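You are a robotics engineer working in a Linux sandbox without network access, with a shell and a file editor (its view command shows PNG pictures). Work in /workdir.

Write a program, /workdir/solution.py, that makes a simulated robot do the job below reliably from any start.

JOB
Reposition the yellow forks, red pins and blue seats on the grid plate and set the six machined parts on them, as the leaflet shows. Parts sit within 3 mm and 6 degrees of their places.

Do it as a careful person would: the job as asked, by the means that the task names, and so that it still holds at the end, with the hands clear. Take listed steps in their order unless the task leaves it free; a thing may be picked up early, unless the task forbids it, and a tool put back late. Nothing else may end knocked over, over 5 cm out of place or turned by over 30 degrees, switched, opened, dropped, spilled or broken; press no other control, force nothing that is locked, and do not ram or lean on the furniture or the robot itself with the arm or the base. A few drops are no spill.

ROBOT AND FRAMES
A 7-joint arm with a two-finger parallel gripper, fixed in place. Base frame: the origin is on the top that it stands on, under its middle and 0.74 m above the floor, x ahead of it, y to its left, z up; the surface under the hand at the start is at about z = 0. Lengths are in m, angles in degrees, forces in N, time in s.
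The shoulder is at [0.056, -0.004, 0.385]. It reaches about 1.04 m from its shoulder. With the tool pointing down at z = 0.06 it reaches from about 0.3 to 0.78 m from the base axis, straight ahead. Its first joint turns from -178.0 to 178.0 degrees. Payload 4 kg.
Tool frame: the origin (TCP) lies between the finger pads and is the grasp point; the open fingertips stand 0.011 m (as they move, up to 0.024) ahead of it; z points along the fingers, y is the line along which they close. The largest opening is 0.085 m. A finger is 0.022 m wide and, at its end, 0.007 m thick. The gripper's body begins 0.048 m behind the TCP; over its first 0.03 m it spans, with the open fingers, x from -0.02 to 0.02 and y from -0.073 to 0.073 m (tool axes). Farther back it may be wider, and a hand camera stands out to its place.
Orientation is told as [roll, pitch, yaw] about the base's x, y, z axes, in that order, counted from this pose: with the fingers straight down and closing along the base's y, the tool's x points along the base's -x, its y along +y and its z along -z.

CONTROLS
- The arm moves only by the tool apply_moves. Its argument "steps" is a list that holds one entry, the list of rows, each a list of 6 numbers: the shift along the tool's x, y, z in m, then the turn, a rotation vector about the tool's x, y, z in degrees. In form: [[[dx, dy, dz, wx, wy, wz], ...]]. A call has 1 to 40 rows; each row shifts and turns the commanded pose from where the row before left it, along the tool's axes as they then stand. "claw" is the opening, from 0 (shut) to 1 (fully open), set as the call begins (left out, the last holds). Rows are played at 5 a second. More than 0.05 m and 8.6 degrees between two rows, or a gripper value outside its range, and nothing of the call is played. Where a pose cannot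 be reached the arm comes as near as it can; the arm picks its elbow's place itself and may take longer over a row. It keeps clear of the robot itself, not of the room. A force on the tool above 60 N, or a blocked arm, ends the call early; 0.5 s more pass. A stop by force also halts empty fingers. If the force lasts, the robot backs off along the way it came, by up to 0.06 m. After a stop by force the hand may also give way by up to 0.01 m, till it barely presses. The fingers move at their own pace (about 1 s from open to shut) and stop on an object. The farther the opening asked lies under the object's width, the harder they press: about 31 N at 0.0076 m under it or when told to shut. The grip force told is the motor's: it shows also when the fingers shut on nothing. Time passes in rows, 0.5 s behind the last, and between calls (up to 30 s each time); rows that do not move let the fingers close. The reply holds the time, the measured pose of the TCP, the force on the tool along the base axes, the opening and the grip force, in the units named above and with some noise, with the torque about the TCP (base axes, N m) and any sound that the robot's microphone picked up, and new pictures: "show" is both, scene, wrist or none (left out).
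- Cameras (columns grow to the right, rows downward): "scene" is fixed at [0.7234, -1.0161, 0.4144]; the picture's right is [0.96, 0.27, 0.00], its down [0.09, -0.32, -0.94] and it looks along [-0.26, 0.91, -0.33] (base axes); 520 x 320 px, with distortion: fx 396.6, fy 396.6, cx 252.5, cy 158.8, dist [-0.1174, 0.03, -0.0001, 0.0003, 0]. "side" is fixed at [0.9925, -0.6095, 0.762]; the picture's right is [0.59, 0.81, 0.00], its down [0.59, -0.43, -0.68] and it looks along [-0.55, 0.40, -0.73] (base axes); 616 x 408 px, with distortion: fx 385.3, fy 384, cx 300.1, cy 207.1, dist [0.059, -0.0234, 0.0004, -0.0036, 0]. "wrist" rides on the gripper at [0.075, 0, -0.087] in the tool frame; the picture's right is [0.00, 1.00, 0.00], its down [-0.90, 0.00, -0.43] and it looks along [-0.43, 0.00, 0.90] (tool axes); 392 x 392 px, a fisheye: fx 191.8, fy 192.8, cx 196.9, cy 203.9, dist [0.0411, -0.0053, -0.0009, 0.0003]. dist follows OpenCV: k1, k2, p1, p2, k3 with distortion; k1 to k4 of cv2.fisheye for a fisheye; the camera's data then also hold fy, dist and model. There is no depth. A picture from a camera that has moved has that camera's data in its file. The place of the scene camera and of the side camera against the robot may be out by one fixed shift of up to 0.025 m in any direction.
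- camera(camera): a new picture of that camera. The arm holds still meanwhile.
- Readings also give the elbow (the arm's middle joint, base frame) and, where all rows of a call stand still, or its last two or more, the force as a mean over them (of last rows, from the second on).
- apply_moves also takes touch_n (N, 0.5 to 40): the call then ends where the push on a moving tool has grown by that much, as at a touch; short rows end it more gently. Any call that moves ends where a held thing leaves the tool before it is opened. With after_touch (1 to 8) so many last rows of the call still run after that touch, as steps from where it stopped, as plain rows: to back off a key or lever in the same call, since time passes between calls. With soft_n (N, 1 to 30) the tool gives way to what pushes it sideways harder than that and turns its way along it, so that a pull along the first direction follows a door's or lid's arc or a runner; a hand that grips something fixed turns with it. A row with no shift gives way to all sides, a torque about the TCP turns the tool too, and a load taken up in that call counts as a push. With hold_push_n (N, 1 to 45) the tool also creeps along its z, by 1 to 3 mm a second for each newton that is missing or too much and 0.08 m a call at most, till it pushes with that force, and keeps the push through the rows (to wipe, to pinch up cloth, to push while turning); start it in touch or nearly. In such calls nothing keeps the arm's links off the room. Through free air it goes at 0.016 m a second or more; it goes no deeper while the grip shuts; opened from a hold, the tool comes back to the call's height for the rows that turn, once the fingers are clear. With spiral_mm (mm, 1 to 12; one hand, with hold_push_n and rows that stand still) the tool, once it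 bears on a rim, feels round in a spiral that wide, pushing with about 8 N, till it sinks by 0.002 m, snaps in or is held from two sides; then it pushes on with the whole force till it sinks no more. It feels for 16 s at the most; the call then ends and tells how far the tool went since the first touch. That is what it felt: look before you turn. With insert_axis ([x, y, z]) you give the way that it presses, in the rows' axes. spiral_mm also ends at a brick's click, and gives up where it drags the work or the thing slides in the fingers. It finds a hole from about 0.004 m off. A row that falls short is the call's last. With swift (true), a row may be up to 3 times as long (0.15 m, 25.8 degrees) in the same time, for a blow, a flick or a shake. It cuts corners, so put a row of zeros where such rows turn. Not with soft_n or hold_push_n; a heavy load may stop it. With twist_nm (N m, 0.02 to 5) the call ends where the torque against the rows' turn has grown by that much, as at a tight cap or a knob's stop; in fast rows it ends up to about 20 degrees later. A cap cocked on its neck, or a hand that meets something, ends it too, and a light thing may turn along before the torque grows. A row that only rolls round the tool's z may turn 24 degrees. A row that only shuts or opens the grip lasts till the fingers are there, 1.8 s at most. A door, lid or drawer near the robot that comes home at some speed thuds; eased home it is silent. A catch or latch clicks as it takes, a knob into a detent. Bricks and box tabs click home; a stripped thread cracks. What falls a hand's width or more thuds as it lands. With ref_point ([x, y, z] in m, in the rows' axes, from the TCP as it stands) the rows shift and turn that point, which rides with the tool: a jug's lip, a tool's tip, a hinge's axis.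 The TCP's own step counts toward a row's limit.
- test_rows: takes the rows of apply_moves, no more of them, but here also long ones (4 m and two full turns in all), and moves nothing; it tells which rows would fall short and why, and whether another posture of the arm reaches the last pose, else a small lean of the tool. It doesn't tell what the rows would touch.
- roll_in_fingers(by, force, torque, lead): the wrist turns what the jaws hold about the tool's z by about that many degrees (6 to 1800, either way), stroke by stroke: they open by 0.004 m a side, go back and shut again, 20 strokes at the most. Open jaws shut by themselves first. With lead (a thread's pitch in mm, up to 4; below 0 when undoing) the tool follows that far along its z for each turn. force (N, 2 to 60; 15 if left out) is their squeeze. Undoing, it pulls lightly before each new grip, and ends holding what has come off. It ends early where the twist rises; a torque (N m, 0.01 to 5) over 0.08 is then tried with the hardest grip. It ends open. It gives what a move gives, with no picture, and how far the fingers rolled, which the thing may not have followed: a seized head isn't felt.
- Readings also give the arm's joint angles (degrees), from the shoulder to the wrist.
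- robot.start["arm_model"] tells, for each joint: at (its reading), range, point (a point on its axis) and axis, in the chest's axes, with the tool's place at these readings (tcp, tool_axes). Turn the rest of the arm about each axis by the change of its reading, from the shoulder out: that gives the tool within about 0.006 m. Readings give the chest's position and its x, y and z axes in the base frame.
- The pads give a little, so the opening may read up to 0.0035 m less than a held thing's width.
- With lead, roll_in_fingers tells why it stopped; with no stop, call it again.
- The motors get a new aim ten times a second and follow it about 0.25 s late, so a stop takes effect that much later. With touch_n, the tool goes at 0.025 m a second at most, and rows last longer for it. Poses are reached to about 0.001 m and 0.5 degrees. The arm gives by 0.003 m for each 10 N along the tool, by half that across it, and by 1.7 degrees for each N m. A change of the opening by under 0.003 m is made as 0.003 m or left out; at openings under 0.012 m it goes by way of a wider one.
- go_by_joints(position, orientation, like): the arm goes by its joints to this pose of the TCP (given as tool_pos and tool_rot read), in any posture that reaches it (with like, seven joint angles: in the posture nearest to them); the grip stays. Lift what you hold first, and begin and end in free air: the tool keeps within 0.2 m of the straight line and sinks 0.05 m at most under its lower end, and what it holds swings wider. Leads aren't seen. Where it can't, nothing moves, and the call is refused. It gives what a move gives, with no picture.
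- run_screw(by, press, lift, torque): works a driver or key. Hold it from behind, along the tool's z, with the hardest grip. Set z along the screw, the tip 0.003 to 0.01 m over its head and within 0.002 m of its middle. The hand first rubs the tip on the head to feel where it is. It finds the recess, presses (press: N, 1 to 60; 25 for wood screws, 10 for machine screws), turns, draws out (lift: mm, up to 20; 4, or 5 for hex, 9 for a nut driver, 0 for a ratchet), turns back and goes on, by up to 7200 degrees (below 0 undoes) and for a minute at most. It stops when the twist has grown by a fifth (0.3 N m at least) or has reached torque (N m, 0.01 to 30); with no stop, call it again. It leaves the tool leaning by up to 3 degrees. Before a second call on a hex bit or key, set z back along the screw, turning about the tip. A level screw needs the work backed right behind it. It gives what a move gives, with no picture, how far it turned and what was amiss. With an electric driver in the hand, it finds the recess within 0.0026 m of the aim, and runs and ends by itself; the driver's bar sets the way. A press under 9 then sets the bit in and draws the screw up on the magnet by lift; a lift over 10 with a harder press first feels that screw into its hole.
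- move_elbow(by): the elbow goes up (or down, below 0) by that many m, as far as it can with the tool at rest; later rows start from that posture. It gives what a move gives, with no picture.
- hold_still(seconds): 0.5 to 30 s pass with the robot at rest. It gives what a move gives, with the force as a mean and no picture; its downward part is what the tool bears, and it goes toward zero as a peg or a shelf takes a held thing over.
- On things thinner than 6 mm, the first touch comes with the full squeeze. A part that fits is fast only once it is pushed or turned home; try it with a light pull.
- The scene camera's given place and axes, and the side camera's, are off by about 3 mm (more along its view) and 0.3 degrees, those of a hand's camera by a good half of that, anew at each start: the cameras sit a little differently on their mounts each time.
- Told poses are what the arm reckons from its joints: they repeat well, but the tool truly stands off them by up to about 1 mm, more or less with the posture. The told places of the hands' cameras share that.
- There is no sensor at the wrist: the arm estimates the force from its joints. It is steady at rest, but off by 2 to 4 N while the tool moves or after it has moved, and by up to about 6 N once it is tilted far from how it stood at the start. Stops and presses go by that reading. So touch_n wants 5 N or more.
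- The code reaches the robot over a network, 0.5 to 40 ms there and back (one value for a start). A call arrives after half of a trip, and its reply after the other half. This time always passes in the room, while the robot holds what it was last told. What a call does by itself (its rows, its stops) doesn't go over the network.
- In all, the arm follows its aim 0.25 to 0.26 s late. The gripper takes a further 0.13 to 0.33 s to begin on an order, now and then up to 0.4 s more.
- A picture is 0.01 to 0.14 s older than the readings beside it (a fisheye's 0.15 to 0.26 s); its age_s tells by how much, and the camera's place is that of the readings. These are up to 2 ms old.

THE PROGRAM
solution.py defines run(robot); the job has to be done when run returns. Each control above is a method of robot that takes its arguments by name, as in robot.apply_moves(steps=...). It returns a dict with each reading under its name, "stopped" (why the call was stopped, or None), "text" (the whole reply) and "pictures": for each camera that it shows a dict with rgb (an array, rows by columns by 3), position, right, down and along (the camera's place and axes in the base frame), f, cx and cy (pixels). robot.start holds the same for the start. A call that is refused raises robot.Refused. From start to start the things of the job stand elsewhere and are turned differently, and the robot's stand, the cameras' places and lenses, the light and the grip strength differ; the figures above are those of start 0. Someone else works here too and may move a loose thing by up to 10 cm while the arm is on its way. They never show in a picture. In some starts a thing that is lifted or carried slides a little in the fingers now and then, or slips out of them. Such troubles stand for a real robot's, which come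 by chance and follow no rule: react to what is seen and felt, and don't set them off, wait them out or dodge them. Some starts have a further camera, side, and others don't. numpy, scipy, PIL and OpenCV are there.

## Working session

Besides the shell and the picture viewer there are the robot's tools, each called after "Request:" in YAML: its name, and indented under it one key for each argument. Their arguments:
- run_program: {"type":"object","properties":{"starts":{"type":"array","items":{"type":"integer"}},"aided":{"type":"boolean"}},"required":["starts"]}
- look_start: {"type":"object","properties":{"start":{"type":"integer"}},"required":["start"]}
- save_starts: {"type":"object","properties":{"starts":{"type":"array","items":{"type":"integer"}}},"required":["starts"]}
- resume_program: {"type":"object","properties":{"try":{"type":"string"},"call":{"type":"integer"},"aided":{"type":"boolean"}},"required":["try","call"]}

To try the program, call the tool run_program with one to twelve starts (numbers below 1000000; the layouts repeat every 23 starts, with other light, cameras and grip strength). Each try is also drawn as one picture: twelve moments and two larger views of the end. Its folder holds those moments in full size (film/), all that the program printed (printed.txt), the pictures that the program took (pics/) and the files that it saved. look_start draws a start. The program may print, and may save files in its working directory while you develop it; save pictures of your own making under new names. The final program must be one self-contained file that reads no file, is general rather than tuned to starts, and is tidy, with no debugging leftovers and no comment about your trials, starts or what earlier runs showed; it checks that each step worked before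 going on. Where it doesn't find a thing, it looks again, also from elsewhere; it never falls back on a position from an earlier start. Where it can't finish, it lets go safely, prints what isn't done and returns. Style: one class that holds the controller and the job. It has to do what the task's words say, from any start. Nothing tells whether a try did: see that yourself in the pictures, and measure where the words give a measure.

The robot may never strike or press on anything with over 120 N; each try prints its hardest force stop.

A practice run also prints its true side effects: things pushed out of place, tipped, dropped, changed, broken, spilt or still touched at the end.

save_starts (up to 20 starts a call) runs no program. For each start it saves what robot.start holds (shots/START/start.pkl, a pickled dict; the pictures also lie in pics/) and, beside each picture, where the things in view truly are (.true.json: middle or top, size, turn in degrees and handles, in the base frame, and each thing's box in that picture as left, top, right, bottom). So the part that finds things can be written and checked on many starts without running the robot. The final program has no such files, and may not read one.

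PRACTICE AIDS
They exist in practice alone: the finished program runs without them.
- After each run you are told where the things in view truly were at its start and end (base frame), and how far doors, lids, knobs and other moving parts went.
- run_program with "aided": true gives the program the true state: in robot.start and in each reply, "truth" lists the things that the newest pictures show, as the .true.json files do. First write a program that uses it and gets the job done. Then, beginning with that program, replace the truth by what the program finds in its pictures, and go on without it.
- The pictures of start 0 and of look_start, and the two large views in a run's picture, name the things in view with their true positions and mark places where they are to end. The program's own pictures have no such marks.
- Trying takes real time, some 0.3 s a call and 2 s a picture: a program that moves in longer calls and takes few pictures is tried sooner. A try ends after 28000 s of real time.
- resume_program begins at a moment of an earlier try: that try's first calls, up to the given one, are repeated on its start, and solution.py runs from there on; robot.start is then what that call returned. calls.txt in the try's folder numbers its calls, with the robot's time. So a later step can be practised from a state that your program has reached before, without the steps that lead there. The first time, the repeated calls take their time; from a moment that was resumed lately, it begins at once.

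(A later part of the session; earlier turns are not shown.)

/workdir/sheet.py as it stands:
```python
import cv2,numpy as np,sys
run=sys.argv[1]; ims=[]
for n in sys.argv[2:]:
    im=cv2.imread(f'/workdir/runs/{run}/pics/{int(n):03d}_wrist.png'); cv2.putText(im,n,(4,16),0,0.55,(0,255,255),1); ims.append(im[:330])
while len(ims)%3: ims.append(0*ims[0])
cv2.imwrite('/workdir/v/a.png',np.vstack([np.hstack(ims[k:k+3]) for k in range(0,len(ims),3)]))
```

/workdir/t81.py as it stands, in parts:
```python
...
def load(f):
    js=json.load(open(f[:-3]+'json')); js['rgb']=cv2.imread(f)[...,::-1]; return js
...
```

Request:
run_program:
  starts: [341563,995908,160176,416002,684554,52631,563913,385452,613097,62816,227127,440485]

```text
start 341563: the program ran to its end; ended at 892 s after 463 calls; force stops 0; side effects: none; picture: runs/049_start341563/film.png
truly, at the start (base frame, m): yellow fork middle [0.458, 0.32, 0.041], turned 138.0 degrees; yellow fork middle [0.315, 0.317, 0.041], turned 148.0 degrees; red locating pin middle [0.693, 0.221, 0.024], turned 169.0 degrees; red locating pin middle [0.651, 0.012, 0.024], turned 11.0 degrees; red locating pin middle [0.145, 0.4, 0.024], turned 164.0 degrees; red locating pin middle [0.688, 0.273, 0.024], turned -161.0 degrees; blue seat middle [0.705, 0.099, 0.018], turned -20.0 degrees; blue seat middle [0.57, 0.195, 0.025], turned 180.0 degrees; blue seat middle [0.278, -0.001, 0.019], turned -180.0 degrees; brass shaft middle [0.78, 0.108, 0.012], turned 112.0 degrees; pillow block middle [0.766, 0.251, 0.022], turned -108.0 degrees; black tie bar middle [0.672, 0.403, 0.008], turned -111.0 degrees; brass bush middle [0.097, 0.319, 0.02], turned 86.0 degrees; steel bush middle [0.332, 0.397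, 0.02], turned 86.0 degrees; nylon bush middle [0.393, -0.004, 0.02], turned -55.0 degrees; leaflet middle [0.423, -0.151, 0.133], turned 180.0 degrees
truly, at the end (base frame, m): yellow fork middle [0.514, 0.105, 0.045], turned -90.0 degrees; yellow fork middle [0.626, 0.105, 0.045], turned 90.0 degrees; red locating pin middle [0.63, 0.255, 0.031], turned 9.0 degrees; red locating pin middle [0.571, 0.255, 0.031], turned -105.0 degrees; red locating pin middle [0.51, 0.255, 0.031], turned 165.0 degrees; red locating pin middle [0.45, 0.195, 0.031], turned -134.0 degrees; blue seat middle [0.27, 0.075, 0.025], turned 90.0 degrees; blue seat middle [0.39, 0.075, 0.025], turned -87.0 degrees; blue seat middle [0.33, 0.135, 0.025], turned -11.0 degrees; brass shaft middle [0.571, 0.105, 0.066], turned 0.0 degrees; pillow block middle [0.601, 0.255, 0.058], turned 179.0 degrees; black tie bar middle [0.48, 0.226, 0.044], turned 45.0 degrees; brass bush middle [0.391, 0.074, 0.052], turned 15.0 degrees; steel bush middle [0.33, 0.135, 0.052], turned -153.0 degrees; nylon bush middle [0.271, 0.076, 0.052], turned -170.0 degrees; leaflet middle [0.423, -0.151, 0.133], turned 180.0 degrees
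Trying again: the seat slipped.
Trying again: the pillow block slipped.
Trying again: the pillow block slipped.
Trying again: the brass bush slipped.
Trying again: the nylon bush slipped.
All is in place.

start 995908: the program ran to its end; ended at 721 s after 384 calls; force stops 0; side effects: none; picture: runs/049_start995908/film.png
truly, at the start (base frame, m): yellow fork middle [0.7, -0.251, 0.045], turned 0.0 degrees; yellow fork middle [0.578, -0.34, 0.018], turned 103.0 degrees; red locating pin middle [0.372, -0.373, 0.024], turned 150.0 degrees; red locating pin middle [0.495, -0.022, 0.024], turned 122.0 degrees; red locating pin middle [0.68, -0.324, 0.024], turned -90.0 degrees; red locating pin middle [0.473, -0.361, 0.024], turned 49.0 degrees; blue seat middle [0.331, -0.004, 0.019], turned 5.0 degrees; blue seat middle [0.669, -0.002, 0.019], turned 1.0 degrees; blue seat middle [0.61, -0.135, 0.025], turned 0.0 degrees; brass shaft middle [0.106, -0.233, 0.012], turned -18.0 degrees; pillow block middle [0.2, -0.078, 0.022], turned 117.0 degrees; black tie bar middle [0.311, -0.445, 0.008], turned -106.0 degrees; brass bush middle [0.803, -0.222, 0.02], turned 128.0 degrees; steel bush middle [0.862, -0.382, 0.02], turned -142.0 degrees; nylon bush middle [0.873, -0.22, 0.02], turned -24.0 degrees
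truly, at the end (base frame, m): yellow fork middle [0.374, -0.105, 0.045], turned -90.0 degrees; yellow fork middle [0.486, -0.105, 0.045], turned 90.0 degrees; red locating pin middle [0.49, -0.255, 0.031], turned 151.0 degrees; red locating pin middle [0.371, -0.255, 0.031], turned -42.0 degrees; red locating pin middle [0.55, -0.195, 0.031], turned -73.0 degrees; red locating pin middle [0.431, -0.254, 0.031], turned -173.0 degrees; blue seat middle [0.73, -0.074, 0.025], turned 156.0 degrees; blue seat middle [0.67, -0.135, 0.025], turned -56.0 degrees; blue seat middle [0.61, -0.075, 0.025], turned -162.0 degrees; brass shaft middle [0.43, -0.105, 0.066], turned 0.0 degrees; pillow block middle [0.401, -0.255, 0.058], turned 180.0 degrees; black tie bar middle [0.52, -0.225, 0.044], turned -135.0 degrees; brass bush middle [0.611, -0.075, 0.052], turned -147.0 degrees; steel bush middle [0.67, -0.135, 0.052], turned -99.0 degrees; nylon bush middle [0.73, -0.074, 0.052], turned 47.0 degrees
Trying again: the pin slipped.
All is in place.

start 160176: the program ran to its end; ended at 816 s after 414 calls; force stops 0; side effects: none; picture: runs/049_start160176/film.png
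truly, at the start (base frame, m): yellow fork middle [0.3, 0.301, 0.045], turned 180.0 degrees; yellow fork middle [0.419, 0.052, 0.011], turned 0.0 degrees; red locating pin middle [0.217, 0.257, 0.024], turned 144.0 degrees; red locating pin middle [0.175, 0.166, 0.012], turned -93.0 degrees; red locating pin middle [0.58, 0.438, 0.024], turned 48.0 degrees; red locating pin middle [0.395, 0.357, 0.024], turned 5.0 degrees; blue seat middle [0.653, 0.051, 0.019], turned -1.0 degrees; blue seat middle [0.79, 0.275, 0.018], turned -6.0 degrees; blue seat middle [0.512, 0.412, 0.018], turned 19.0 degrees; brass shaft middle [0.874, 0.171, 0.012], turned 132.0 degrees; pillow block middle [0.783, -0.024, 0.022], turned -154.0 degrees; black tie bar middle [0.813, 0.338, 0.008], turned 178.0 degrees; brass bush middle [0.09, 0.27, 0.02], turned -145.0 degrees; steel bush middle [0.401, 0.433, 0.02], turned 16.0 degrees; nylon bush middle [0.34, 0.392, 0.02], turned -167.0 degrees
truly, at the end (base frame, m): yellow fork middle [0.514, 0.155, 0.045], turned -90.0 degrees; yellow fork middle [0.626, 0.155, 0.045], turned 90.0 degrees; red locating pin middle [0.57, 0.305, 0.031], turned 72.0 degrees; red locating pin middle [0.451, 0.245, 0.031], turned 53.0 degrees; red locating pin middle [0.51, 0.305, 0.031], turned 109.0 degrees; blue seat middle [0.33, 0.185, 0.025], turned -146.0 degrees; blue seat middle [0.39, 0.125, 0.025], turned -155.0 degrees; blue seat middle [0.27, 0.125, 0.025], turned -25.0 degrees; brass shaft middle [0.571, 0.155, 0.066], turned -180.0 degrees; pillow block middle [0.601, 0.305, 0.058], turned 179.0 degrees; black tie bar middle [0.481, 0.276, 0.044], turned 45.0 degrees; brass bush middle [0.39, 0.126, 0.052], turned -147.0 degrees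; steel bush middle [0.33, 0.186, 0.052], turned 16.0 degrees; nylon bush middle [0.27, 0.125, 0.052], turned 133.0 degrees; leaflet middle [0.431, -0.087, 0.133], turned 177.0 degrees
All is in place.

start 416002: the program ran to its end; ended at 673 s after 380 calls; force stops 0; side effects: none; picture: runs/049_start416002/film.png
truly, at the start (base frame, m): yellow fork middle [0.3, -0.049, 0.045], turned 180.0 degrees; yellow fork middle [0.3, -0.109, 0.045], turned 180.0 degrees; red locating pin middle [0.706, -0.17, 0.024], turned 17.0 degrees; red locating pin middle [0.477, 0.065, 0.024], turned 94.0 degrees; red locating pin middle [0.384, 0.031, 0.024], turned 28.0 degrees; red locating pin middle [0.644, -0.323, 0.012], turned 0.0 degrees; blue seat middle [0.876, -0.087, 0.018], turned -148.0 degrees; blue seat middle [0.77, 0.085, 0.018], turned 151.0 degrees; blue seat middle [0.332, 0.154, 0.018], turned 172.0 degrees; brass shaft middle [0.769, -0.189, 0.012], turned -94.0 degrees; pillow block middle [0.882, -0.211, 0.022], turned 157.0 degrees; black tie bar middle [0.713, -0.077, 0.008], turned 94.0 degrees; brass bush middle [0.396, 0.105, 0.02], turned 91.0 degrees; steel bush middle [0.189, 0.115, 0.02], turned 44.0 degrees; nylon bush middle [0.21, -0.239, 0.02], turned 143.0 degrees
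truly, at the end (base frame, m): yellow fork middle [0.626, -0.196, 0.045], turned 90.0 degrees; yellow fork middle [0.514, -0.195, 0.045], turned -90.0 degrees; red locating pin middle [0.57, -0.045, 0.031], turned 108.0 degrees; red locating pin middle [0.51, -0.045, 0.031], turned 94.0 degrees; red locating pin middle [0.63, -0.045, 0.031], turned 177.0 degrees; red locating pin middle [0.45, -0.105, 0.031], turned -85.0 degrees; blue seat middle [0.269, -0.226, 0.025], turned 77.0 degrees; blue seat middle [0.33, -0.166, 0.025], turned -147.0 degrees; blue seat middle [0.39, -0.226, 0.025], turned -12.0 degrees; brass shaft middle [0.571, -0.195, 0.066], turned 0.0 degrees; pillow block middle [0.601, -0.045, 0.058], turned -180.0 degrees; black tie bar middle [0.479, -0.076, 0.044], turned -135.0 degrees; brass bush middle [0.391, -0.226, 0.052], turned -12.0 degrees; steel bush middle [0.33, -0.166, 0.052], turned -120.0 degrees; nylon bush middle [0.27, -0.226, 0.052], turned 145.0 degrees; leaflet middle [0.471, -0.452, 0.133], turned -177.0 degrees
Trying again: the arm refused a move.
All is in place.

start 684554: the program ran to its end; ended at 895 s after 467 calls; force stops 0; side effects: none; picture: runs/049_start684554/film.png
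truly, at the start (base frame, m): yellow fork middle [0.823, 0.212, 0.018], turned -77.0 degrees; yellow fork middle [0.714, 0.136, 0.028], turned 19.0 degrees; red locating pin middle [0.263, 0.513, 0.024], turned -46.0 degrees; red locating pin middle [0.225, 0.171, 0.012], turned -90.0 degrees; red locating pin middle [0.378, 0.104, 0.012], turned 0.0 degrees; red locating pin middle [0.264, 0.225, 0.024], turned 42.0 degrees; blue seat middle [0.606, 0.432, 0.018], turned 33.0 degrees; blue seat middle [0.366, 0.051, 0.018], turned 54.0 degrees; blue seat middle [0.462, 0.449, 0.019], turned -2.0 degrees; brass shaft middle [0.075, 0.261, 0.012], turned 1.0 degrees; pillow block middle [0.187, 0.533, 0.022], turned -71.0 degrees; black tie bar middle [0.262, 0.003, 0.008], turned 143.0 degrees; brass bush middle [0.515, 0.146, 0.02], turned -161.0 degrees; steel bush middle [0.826, 0.33, 0.02], turned 16.0 degrees; nylon bush middle [0.855, 0.128, 0.02], turned 168.0 degrees
truly, at the end (base frame, m): yellow fork middle [0.324, 0.345, 0.045], turned -90.0 degrees; yellow fork middle [0.436, 0.346, 0.045], turned 90.0 degrees; red locating pin middle [0.5, 0.256, 0.031], turned 134.0 degrees; red locating pin middle [0.38, 0.195, 0.031], turned -154.0 degrees; red locating pin middle [0.32, 0.195, 0.031], turned -138.0 degrees; red locating pin middle [0.44, 0.196, 0.031], turned 21.0 degrees; blue seat middle [0.68, 0.376, 0.025], turned 4.0 degrees; blue seat middle [0.559, 0.375, 0.025], turned 15.0 degrees; blue seat middle [0.62, 0.316, 0.025], turned -169.0 degrees; brass shaft middle [0.38, 0.346, 0.066], turned 0.0 degrees; pillow block middle [0.351, 0.196, 0.058], turned -180.0 degrees; black tie bar middle [0.471, 0.226, 0.044], turned -135.0 degrees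; brass bush middle [0.56, 0.376, 0.052], turned -149.0 degrees; steel bush middle [0.62, 0.316, 0.052], turned -28.0 degrees; nylon bush middle [0.679, 0.376, 0.052], turned -172.0 degrees; leaflet middle [0.519, 0.6, 0.133], turned -4.0 degrees
Trying again: the brass bush slipped.
Trying again: the brass bush slipped.
All is in place.

start 52631: the program ran to its end; ended at 797 s after 420 calls; force stops 0; side effects: none; picture: runs/049_start52631/film.png
truly, at the start (base frame, m): yellow fork middle [0.364, 0.214, 0.018], turned 176.0 degrees; yellow fork middle [0.431, 0.065, 0.045], turned -135.0 degrees; red locating pin middle [0.662, 0.053, 0.024], turned -62.0 degrees; red locating pin middle [0.628, 0.451, 0.024], turned 179.0 degrees; red locating pin middle [0.475, 0.275, 0.024], turned 11.0 degrees; red locating pin middle [0.349, 0.146, 0.012], turned -33.0 degrees; blue seat middle [0.825, 0.191, 0.019], turned 47.0 degrees; blue seat middle [0.561, 0.374, 0.018], turned 67.0 degrees; blue seat middle [0.258, 0.163, 0.018], turned -52.0 degrees; brass shaft middle [0.826, 0.402, 0.012], turned 151.0 degrees; pillow block middle [0.457, 0.378, 0.022], turned -54.0 degrees; black tie bar middle [0.548, 0.49, 0.008], turned 174.0 degrees; brass bush middle [0.325, -0.053, 0.02], turned -131.0 degrees; steel bush middle [0.317, 0.038, 0.02], turned -129.0 degrees; nylon bush middle [0.226, -0.02, 0.02], turned -108.0 degrees
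truly, at the end (base frame, m): yellow fork middle [0.643, 0.155, 0.045], turned -45.0 degrees; yellow fork middle [0.722, 0.234, 0.045], turned 136.0 degrees; red locating pin middle [0.576, 0.301, 0.031], turned 139.0 degrees; red locating pin middle [0.619, 0.344, 0.031], turned 57.0 degrees; red locating pin middle [0.534, 0.259, 0.031], turned 121.0 degrees; red locating pin middle [0.534, 0.174, 0.031], turned 109.0 degrees; blue seat middle [0.492, -0.039, 0.025], turned -66.0 degrees; blue seat middle [0.492, 0.046, 0.025], turned 97.0 degrees; blue seat middle [0.576, 0.046, 0.025], turned 154.0 degrees; brass shaft middle [0.683, 0.194, 0.066], turned -135.0 degrees; pillow block middle [0.597, 0.323, 0.058], turned 45.0 degrees; black tie bar middle [0.535, 0.216, 0.044], turned 90.0 degrees; brass bush middle [0.577, 0.045, 0.052], turned 126.0 degrees; steel bush middle [0.492, 0.046, 0.052], turned 139.0 degrees; nylon bush middle [0.492, -0.039, 0.052], turned 116.0 degrees; leaflet middle [0.734, -0.076, 0.133], turned -136.0 degrees
Trying again: the pin slipped.
Trying again: the pin slipped.
Trying again: the grip on the steel bush failed.
All is in place.

start 563913: the program ran to its end; ended at 822 s after 434 calls; force stops 0; side effects: none; picture: runs/049_start563913/film.png
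truly, at the start (base frame, m): yellow fork middle [0.25, 0.301, 0.045], turned 180.0 degrees; yellow fork middle [0.454, 0.422, 0.018], turned -14.0 degrees; red locating pin middle [0.268, 0.421, 0.024], turned -93.0 degrees; red locating pin middle [0.416, 0.459, 0.024], turned -22.0 degrees; red locating pin middle [0.266, 0.463, 0.024], turned -91.0 degrees; red locating pin middle [0.328, 0.396, 0.012], turned 2.0 degrees; blue seat middle [0.363, 0.052, 0.019], turned -180.0 degrees; blue seat middle [0.519, 0.044, 0.019], turned -177.0 degrees; blue seat middle [0.625, 0.071, 0.018], turned 58.0 degrees; brass shaft middle [0.703, 0.384, 0.012], turned -164.0 degrees; pillow block middle [0.653, 0.27, 0.022], turned 87.0 degrees; black tie bar middle [0.781, 0.25, 0.008], turned 56.0 degrees; brass bush middle [0.197, 0.438, 0.02], turned 171.0 degrees; steel bush middle [-0.003, 0.275, 0.02], turned 113.0 degrees; nylon bush middle [0.135, 0.204, 0.02], turned 162.0 degrees; leaflet middle [0.448, -0.087, 0.133], turned -179.0 degrees
truly, at the end (base frame, m): yellow fork middle [0.464, 0.155, 0.045], turned -90.0 degrees; yellow fork middle [0.576, 0.155, 0.045], turned 90.0 degrees; red locating pin middle [0.461, 0.305, 0.031], turned -104.0 degrees; red locating pin middle [0.58, 0.305, 0.031], turned -7.0 degrees; red locating pin middle [0.52, 0.305, 0.031], turned -33.0 degrees; red locating pin middle [0.4, 0.245, 0.031], turned 117.0 degrees; blue seat middle [0.341, 0.125, 0.025], turned 34.0 degrees; blue seat middle [0.28, 0.185, 0.025], turned 7.0 degrees; blue seat middle [0.22, 0.125, 0.025], turned 104.0 degrees; brass shaft middle [0.52, 0.154, 0.066], turned -180.0 degrees; pillow block middle [0.551, 0.305, 0.058], turned -180.0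 degrees; black tie bar middle [0.431, 0.276, 0.044], turned -135.0 degrees; brass bush middle [0.341, 0.125, 0.052], turned -156.0 degrees; steel bush middle [0.281, 0.186, 0.052], turned 95.0 degrees; nylon bush middle [0.219, 0.124, 0.052], turned 134.0 degrees; leaflet middle [0.448, -0.087, 0.133], turned -179.0 degrees
Trying again: the pin slipped.
Trying again: the pin slipped.
All is in place.

start 385452: the program ran to its end; ended at 791 s after 387 calls; force stops 0; side effects: none; picture: runs/049_start385452/film.png
truly, at the start (base frame, m): yellow fork middle [0.577, -0.43, 0.018], turned -40.0 degrees; yellow fork middle [0.365, -0.19, 0.027], turned -28.0 degrees; red locating pin middle [0.384, 0.013, 0.024], turned 166.0 degrees; red locating pin middle [0.69, -0.055, 0.012], turned 136.0 degrees; red locating pin middle [0.567, 0.031, 0.024], turned 174.0 degrees; red locating pin middle [0.493, -0.285, 0.024], turned 170.0 degrees; blue seat middle [0.321, 0.151, 0.018], turned 76.0 degrees; blue seat middle [0.484, 0.135, 0.019], turned -146.0 degrees; blue seat middle [0.259, -0.152, 0.018], turned 134.0 degrees; brass shaft middle [0.346, 0.068, 0.012], turned 43.0 degrees; pillow block middle [0.185, -0.071, 0.022], turned -89.0 degrees; black tie bar middle [0.259, 0.011, 0.008], turned -31.0 degrees; brass bush middle [0.646, -0.543, 0.02], turned -87.0 degrees; steel bush middle [0.84, -0.341, 0.02], turned -55.0 degrees; nylon bush middle [0.398, -0.348, 0.02], turned 115.0 degrees; leaflet middle [0.718, 0.087, 0.133], turned -44.0 degrees
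truly, at the end (base frame, m): yellow fork middle [0.473, 0.015, 0.045], turned -135.0 degrees; yellow fork middle [0.552, -0.064, 0.045], turned 45.0 degrees; red locating pin middle [0.449, -0.173, 0.031], turned 151.0 degrees; red locating pin middle [0.534, -0.173, 0.031], turned 50.0 degrees; red locating pin middle [0.407, -0.131, 0.031], turned -67.0 degrees; red locating pin middle [0.364, -0.088, 0.031], turned 111.0 degrees; blue seat middle [0.747, -0.216, 0.025], turned -78.0 degrees; blue seat middle [0.662, -0.216, 0.025], turned 145.0 degrees; blue seat middle [0.662, -0.131, 0.025], turned 56.0 degrees; brass shaft middle [0.512, -0.025, 0.066], turned -45.0 degrees; pillow block middle [0.386, -0.11, 0.058], turned -45.0 degrees; black tie bar middle [0.492, -0.174, 0.044], turned 0.0 degrees; brass bush middle [0.661, -0.131, 0.052], turned -86.0 degrees; steel bush middle [0.662, -0.215, 0.052], turned -69.0 degrees; nylon bush middle [0.747, -0.216, 0.052], turned -173.0 degrees; leaflet middle [0.718, 0.087, 0.133], turned -44.0 degrees
Trying again: the fork slipped.
Trying again: the fork slipped.
All is in place.

start 613097: the program ran to its end; ended at 756 s after 397 calls; force stops 0; side effects: none; picture: runs/049_start613097/film.png
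truly, at the start (base frame, m): yellow fork middle [0.75, 0.199, 0.045], turned 0.0 degrees; yellow fork middle [0.98, 0.1, 0.018], turned -56.0 degrees; red locating pin middle [0.311, 0.239, 0.024], turned -14.0 degrees; red locating pin middle [0.316, 0.158, 0.024], turned 7.0 degrees; red locating pin middle [0.532, 0.114, 0.012], turned 175.0 degrees; red locating pin middle [0.643, 0.124, 0.024], turned 92.0 degrees; blue seat middle [0.578, 0.429, 0.018], turned 40.0 degrees; blue seat middle [0.196, 0.391, 0.018], turned -12.0 degrees; blue seat middle [0.738, 0.446, 0.019], turned 6.0 degrees; brass shaft middle [0.218, 0.256, 0.012], turned -168.0 degrees; pillow block middle [0.299, 0.384, 0.022], turned -145.0 degrees; black tie bar middle [0.577, 0.049, 0.008], turned -61.0 degrees; brass bush middle [0.785, 0.046, 0.02], turned 150.0 degrees; steel bush middle [0.671, 0.075, 0.02], turned 81.0 degrees; nylon bush middle [0.855, 0.204, 0.02], turned 170.0 degrees
truly, at the end (base frame, m): yellow fork middle [0.536, 0.345, 0.045], turned 90.0 degrees; yellow fork middle [0.424, 0.345, 0.045], turned -90.0 degrees; red locating pin middle [0.6, 0.256, 0.031], turned -92.0 degrees; red locating pin middle [0.42, 0.195, 0.031], turned -23.0 degrees; red locating pin middle [0.54, 0.196, 0.031], turned -93.0 degrees; red locating pin middle [0.48, 0.196, 0.031], turned 47.0 degrees; blue seat middle [0.779, 0.375, 0.025], turned -35.0 degrees; blue seat middle [0.66, 0.375, 0.025], turned 94.0 degrees; blue seat middle [0.72, 0.315, 0.025], turned -36.0 degrees; brass shaft middle [0.48, 0.345, 0.066], turned 0.0 degrees; pillow block middle [0.45, 0.196, 0.058], turned -180.0 degrees; black tie bar middle [0.57, 0.225, 0.044], turned -135.0 degrees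; brass bush middle [0.66, 0.375, 0.052], turned 92.0 degrees; steel bush middle [0.72, 0.315, 0.052], turned 80.0 degrees; nylon bush middle [0.78, 0.375, 0.052], turned 169.0 degrees; leaflet middle [0.726, 0.591, 0.133], turned -2.0 degrees
All is in place.

start 62816: the program ran to its end; ended at 1019 s after 536 calls; force stops 0; side effects: none; picture: runs/049_start62816/film.png
truly, at the start (base frame, m): yellow fork middle [0.221, 0.468, 0.018], turned 121.0 degrees; yellow fork middle [0.25, 0.241, 0.045], turned 180.0 degrees; red locating pin middle [0.168, 0.238, 0.024], turned -73.0 degrees; red locating pin middle [0.503, 0.078, 0.024], turned -12.0 degrees; red locating pin middle [0.466, 0.45, 0.024], turned 91.0 degrees; red locating pin middle [0.132, 0.392, 0.012], turned -56.0 degrees; blue seat middle [0.618, 0.446, 0.018], turned 2.0 degrees; blue seat middle [0.364, 0.379, 0.019], turned -2.0 degrees; blue seat middle [0.339, 0.069, 0.018], turned -19.0 degrees; brass shaft middle [0.82, 0.078, 0.012], turned 90.0 degrees; pillow block middle [0.7, 0.498, 0.022], turned -106.0 degrees; black tie bar middle [0.743, 0.208, 0.008], turned 166.0 degrees; brass bush middle [0.221, 0.376, 0.02], turned -17.0 degrees; steel bush middle [0.117, 0.431, 0.02], turned 7.0 degrees; nylon bush middle [0.098, 0.271, 0.02], turned -164.0 degrees
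truly, at the end (base frame, m): yellow fork middle [0.464, 0.155, 0.045], turned -90.0 degrees; yellow fork middle [0.576, 0.155, 0.045], turned 90.0 degrees; red locating pin middle [0.4, 0.245, 0.031], turned 56.0 degrees; red locating pin middle [0.58, 0.305, 0.031], turned 91.0 degrees; red locating pin middle [0.46, 0.305, 0.031], turned -96.0 degrees; red locating pin middle [0.521, 0.305, 0.031], turned 101.0 degrees; blue seat middle [0.22, 0.125, 0.025], turned -149.0 degrees; blue seat middle [0.28, 0.185, 0.025], turned -30.0 degrees; blue seat middle [0.34, 0.125, 0.025], turned 113.0 degrees; brass shaft middle [0.521, 0.155, 0.066], turned -180.0 degrees; pillow block middle [0.551, 0.305, 0.058], turned 0.0 degrees; black tie bar middle [0.43, 0.275, 0.044], turned -135.0 degrees; brass bush middle [0.341, 0.126, 0.052], turned 14.0 degrees; steel bush middle [0.28, 0.185, 0.052], turned 22.0 degrees; nylon bush middle [0.221, 0.126, 0.052], turned 31.0 degrees; leaflet middle [0.369, -0.088, 0.133], turned 179.0 degrees
Trying again: the fork slipped.
Trying again: the pin slipped.
Trying again: the seat slipped.
Trying again: the seat slipped.
Trying again: the grip on the seat failed.
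Trying again: the seat slipped.
All is in place.

start 227127: the program ran to its end; ended at 612 s after 352 calls; force stops 0; side effects: none; picture: runs/049_start227127/film.png
truly, at the start (base frame, m): yellow fork middle [0.108, 0.407, 0.018], turned 108.0 degrees; yellow fork middle [0.3, 0.191, 0.045], turned 180.0 degrees; red locating pin middle [0.448, 0.027, 0.024], turned -89.0 degrees; red locating pin middle [0.715, 0.156, 0.024], turned -82.0 degrees; red locating pin middle [0.568, 0.018, 0.024], turned -18.0 degrees; red locating pin middle [0.521, 0.42, 0.024], turned -92.0 degrees; blue seat middle [0.453, 0.326, 0.019], turned 1.0 degrees; blue seat middle [0.689, 0.012, 0.019], turned 34.0 degrees; blue seat middle [0.359, 0.313, 0.018], turned 129.0 degrees; brass shaft middle [0.794, 0.054, 0.012], turned 102.0 degrees; pillow block middle [0.821, 0.178, 0.022], turned -159.0 degrees; black tie bar middle [0.784, 0.318, 0.008], turned -44.0 degrees; brass bush middle [0.054, 0.376, 0.02], turned -37.0 degrees; steel bush middle [0.202, 0.176, 0.02], turned -148.0 degrees; nylon bush middle [0.203, 0.093, 0.02], turned -161.0 degrees
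truly, at the end (base frame, m): yellow fork middle [0.626, 0.105, 0.045], turned 90.0 degrees; yellow fork middle [0.514, 0.105, 0.045], turned -90.0 degrees; red locating pin middle [0.63, 0.254, 0.031], turned 2.0 degrees; red locating pin middle [0.57, 0.255, 0.031], turned -5.0 degrees; red locating pin middle [0.51, 0.255, 0.031], turned -96.0 degrees; red locating pin middle [0.45, 0.195, 0.031], turned -60.0 degrees; blue seat middle [0.39, 0.075, 0.025], turned -162.0 degrees; blue seat middle [0.33, 0.135, 0.025], turned -146.0 degrees; blue seat middle [0.27, 0.075, 0.025], turned 52.0 degrees; brass shaft middle [0.57, 0.105, 0.066], turned 0.0 degrees; pillow block middle [0.6, 0.255, 0.058], turned -180.0 degrees; black tie bar middle [0.481, 0.225, 0.044], turned -135.0 degrees; brass bush middle [0.39, 0.076, 0.052], turned 39.0 degrees; steel bush middle [0.33, 0.135, 0.052], turned -89.0 degrees; nylon bush middle [0.271, 0.076, 0.052], turned -97.0 degrees; leaflet middle [0.537, -0.129, 0.133], turned -177.0 degrees
All is in place.

start 440485: the program ran to its end; ended at 810 s after 432 calls; force stops 0; side effects: none; picture: runs/049_start440485/film.png
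truly, at the start (base frame, m): yellow fork middle [0.19, 0.399, 0.018], turned 74.0 degrees; yellow fork middle [0.25, 0.241, 0.045], turned 180.0 degrees; red locating pin middle [0.332, 0.057, 0.024], turned 77.0 degrees; red locating pin middle [0.449, 0.046, 0.012], turned 5.0 degrees; red locating pin middle [0.472, 0.403, 0.012], turned 6.0 degrees; red locating pin middle [0.168, 0.317, 0.024], turned -26.0 degrees; blue seat middle [0.383, 0.367, 0.018], turned 126.0 degrees; blue seat middle [0.778, 0.379, 0.018], turned 88.0 degrees; blue seat middle [0.266, 0.047, 0.019], turned 3.0 degrees; brass shaft middle [0.66, 0.411, 0.012], turned 38.0 degrees; pillow block middle [0.522, 0.472, 0.022], turned -111.0 degrees; black tie bar middle [0.692, 0.163, 0.008], turned 141.0 degrees; brass bush middle [0.258, 0.509, 0.02], turned 74.0 degrees; steel bush middle [0.314, 0.373, 0.02], turned 140.0 degrees; nylon bush middle [0.124, 0.423, 0.02], turned -112.0 degrees; leaflet middle [0.366, -0.076, 0.133], turned 178.0 degrees
truly, at the end (base frame, m): yellow fork middle [0.464, 0.155, 0.045], turned -90.0 degrees; yellow fork middle [0.576, 0.155, 0.045], turned 90.0 degrees; red locating pin middle [0.46, 0.305, 0.031], turned 153.0 degrees; red locating pin middle [0.52, 0.305, 0.031], turned 34.0 degrees; red locating pin middle [0.4, 0.245, 0.031], turned -63.0 degrees; red locating pin middle [0.58, 0.305, 0.031], turned 140.0 degrees; blue seat middle [0.22, 0.125, 0.025], turned 66.0 degrees; blue seat middle [0.34, 0.125, 0.025], turned 9.0 degrees; blue seat middle [0.28, 0.185, 0.025], turned -109.0 degrees; brass shaft middle [0.519, 0.155, 0.066], turned 0.0 degrees; pillow block middle [0.551, 0.305, 0.058], turned 180.0 degrees; black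 tie bar middle [0.431, 0.276, 0.044], turned -135.0 degrees; brass bush middle [0.341, 0.126, 0.052], turned 38.0 degrees; steel bush middle [0.281, 0.186, 0.052], turned 74.0 degrees; nylon bush middle [0.221, 0.126, 0.052], turned -128.0 degrees; leaflet middle [0.366, -0.076, 0.133], turned 178.0 degrees
Trying again: the pin slipped.
Trying again: the brass bush slipped.
Trying again: the steel bush slipped.
All is in place.
```

```bash
cd /workdir && cmp solution.py cache/solution_047.py && echo same; cat runs/04[789]_start*/printed.txt | sed 's/the [a-z ]* slipped/X slipped/; s/grip on the [a-z ]* failed/grip failed/' | sort | uniq -c; grep -l slipped runs/04[789]_start*/printed.txt | wc -l; ls -d runs/04[789]_start* | wc -l; rm -f v/a.png; python3 - <<'E'
import cv2,numpy as np,glob,json,subprocess
run='049_start160176'; best=[]
fs=sorted(glob.glob(f'runs/{run}/pics/*_wrist.json'))
for f in fs:
    js=json.load(open(f)); p=np.array(js['position']); al=np.array(js['along']); t=(p+al*(0.03-p[2])/al[2]); n=int(f.split('/')[-1][:3])
    if np.hypot(t[0]-0.64,t[1]-0.305)<0.022 and n>60: best.append(n)
print(best)
subprocess.run(['python3','sheet.py',run]+[str(n) for n in best[:2]]+[fs[-2].split('/')[-1][:3]])
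E
```

```text
same
     36 All is in place.
     41 Trying again: X slipped.
      1 Trying again: the arm refused a move.
      3 Trying again: the grip failed.
19
36
[158, 164]
```

View /workdir/v/a.png

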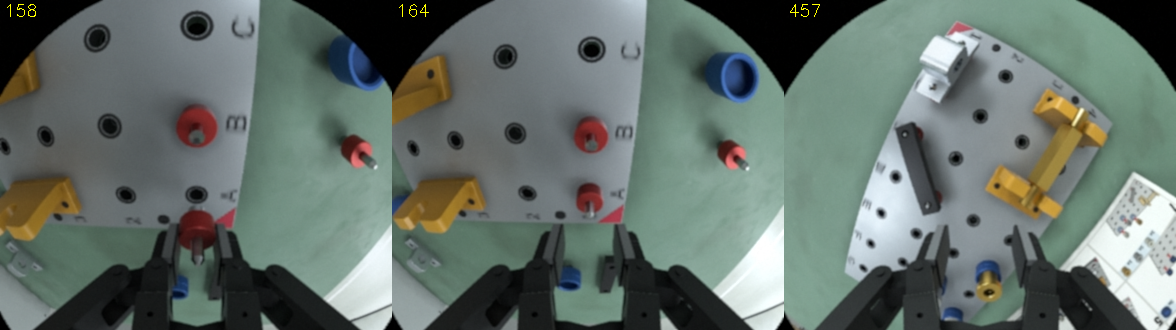

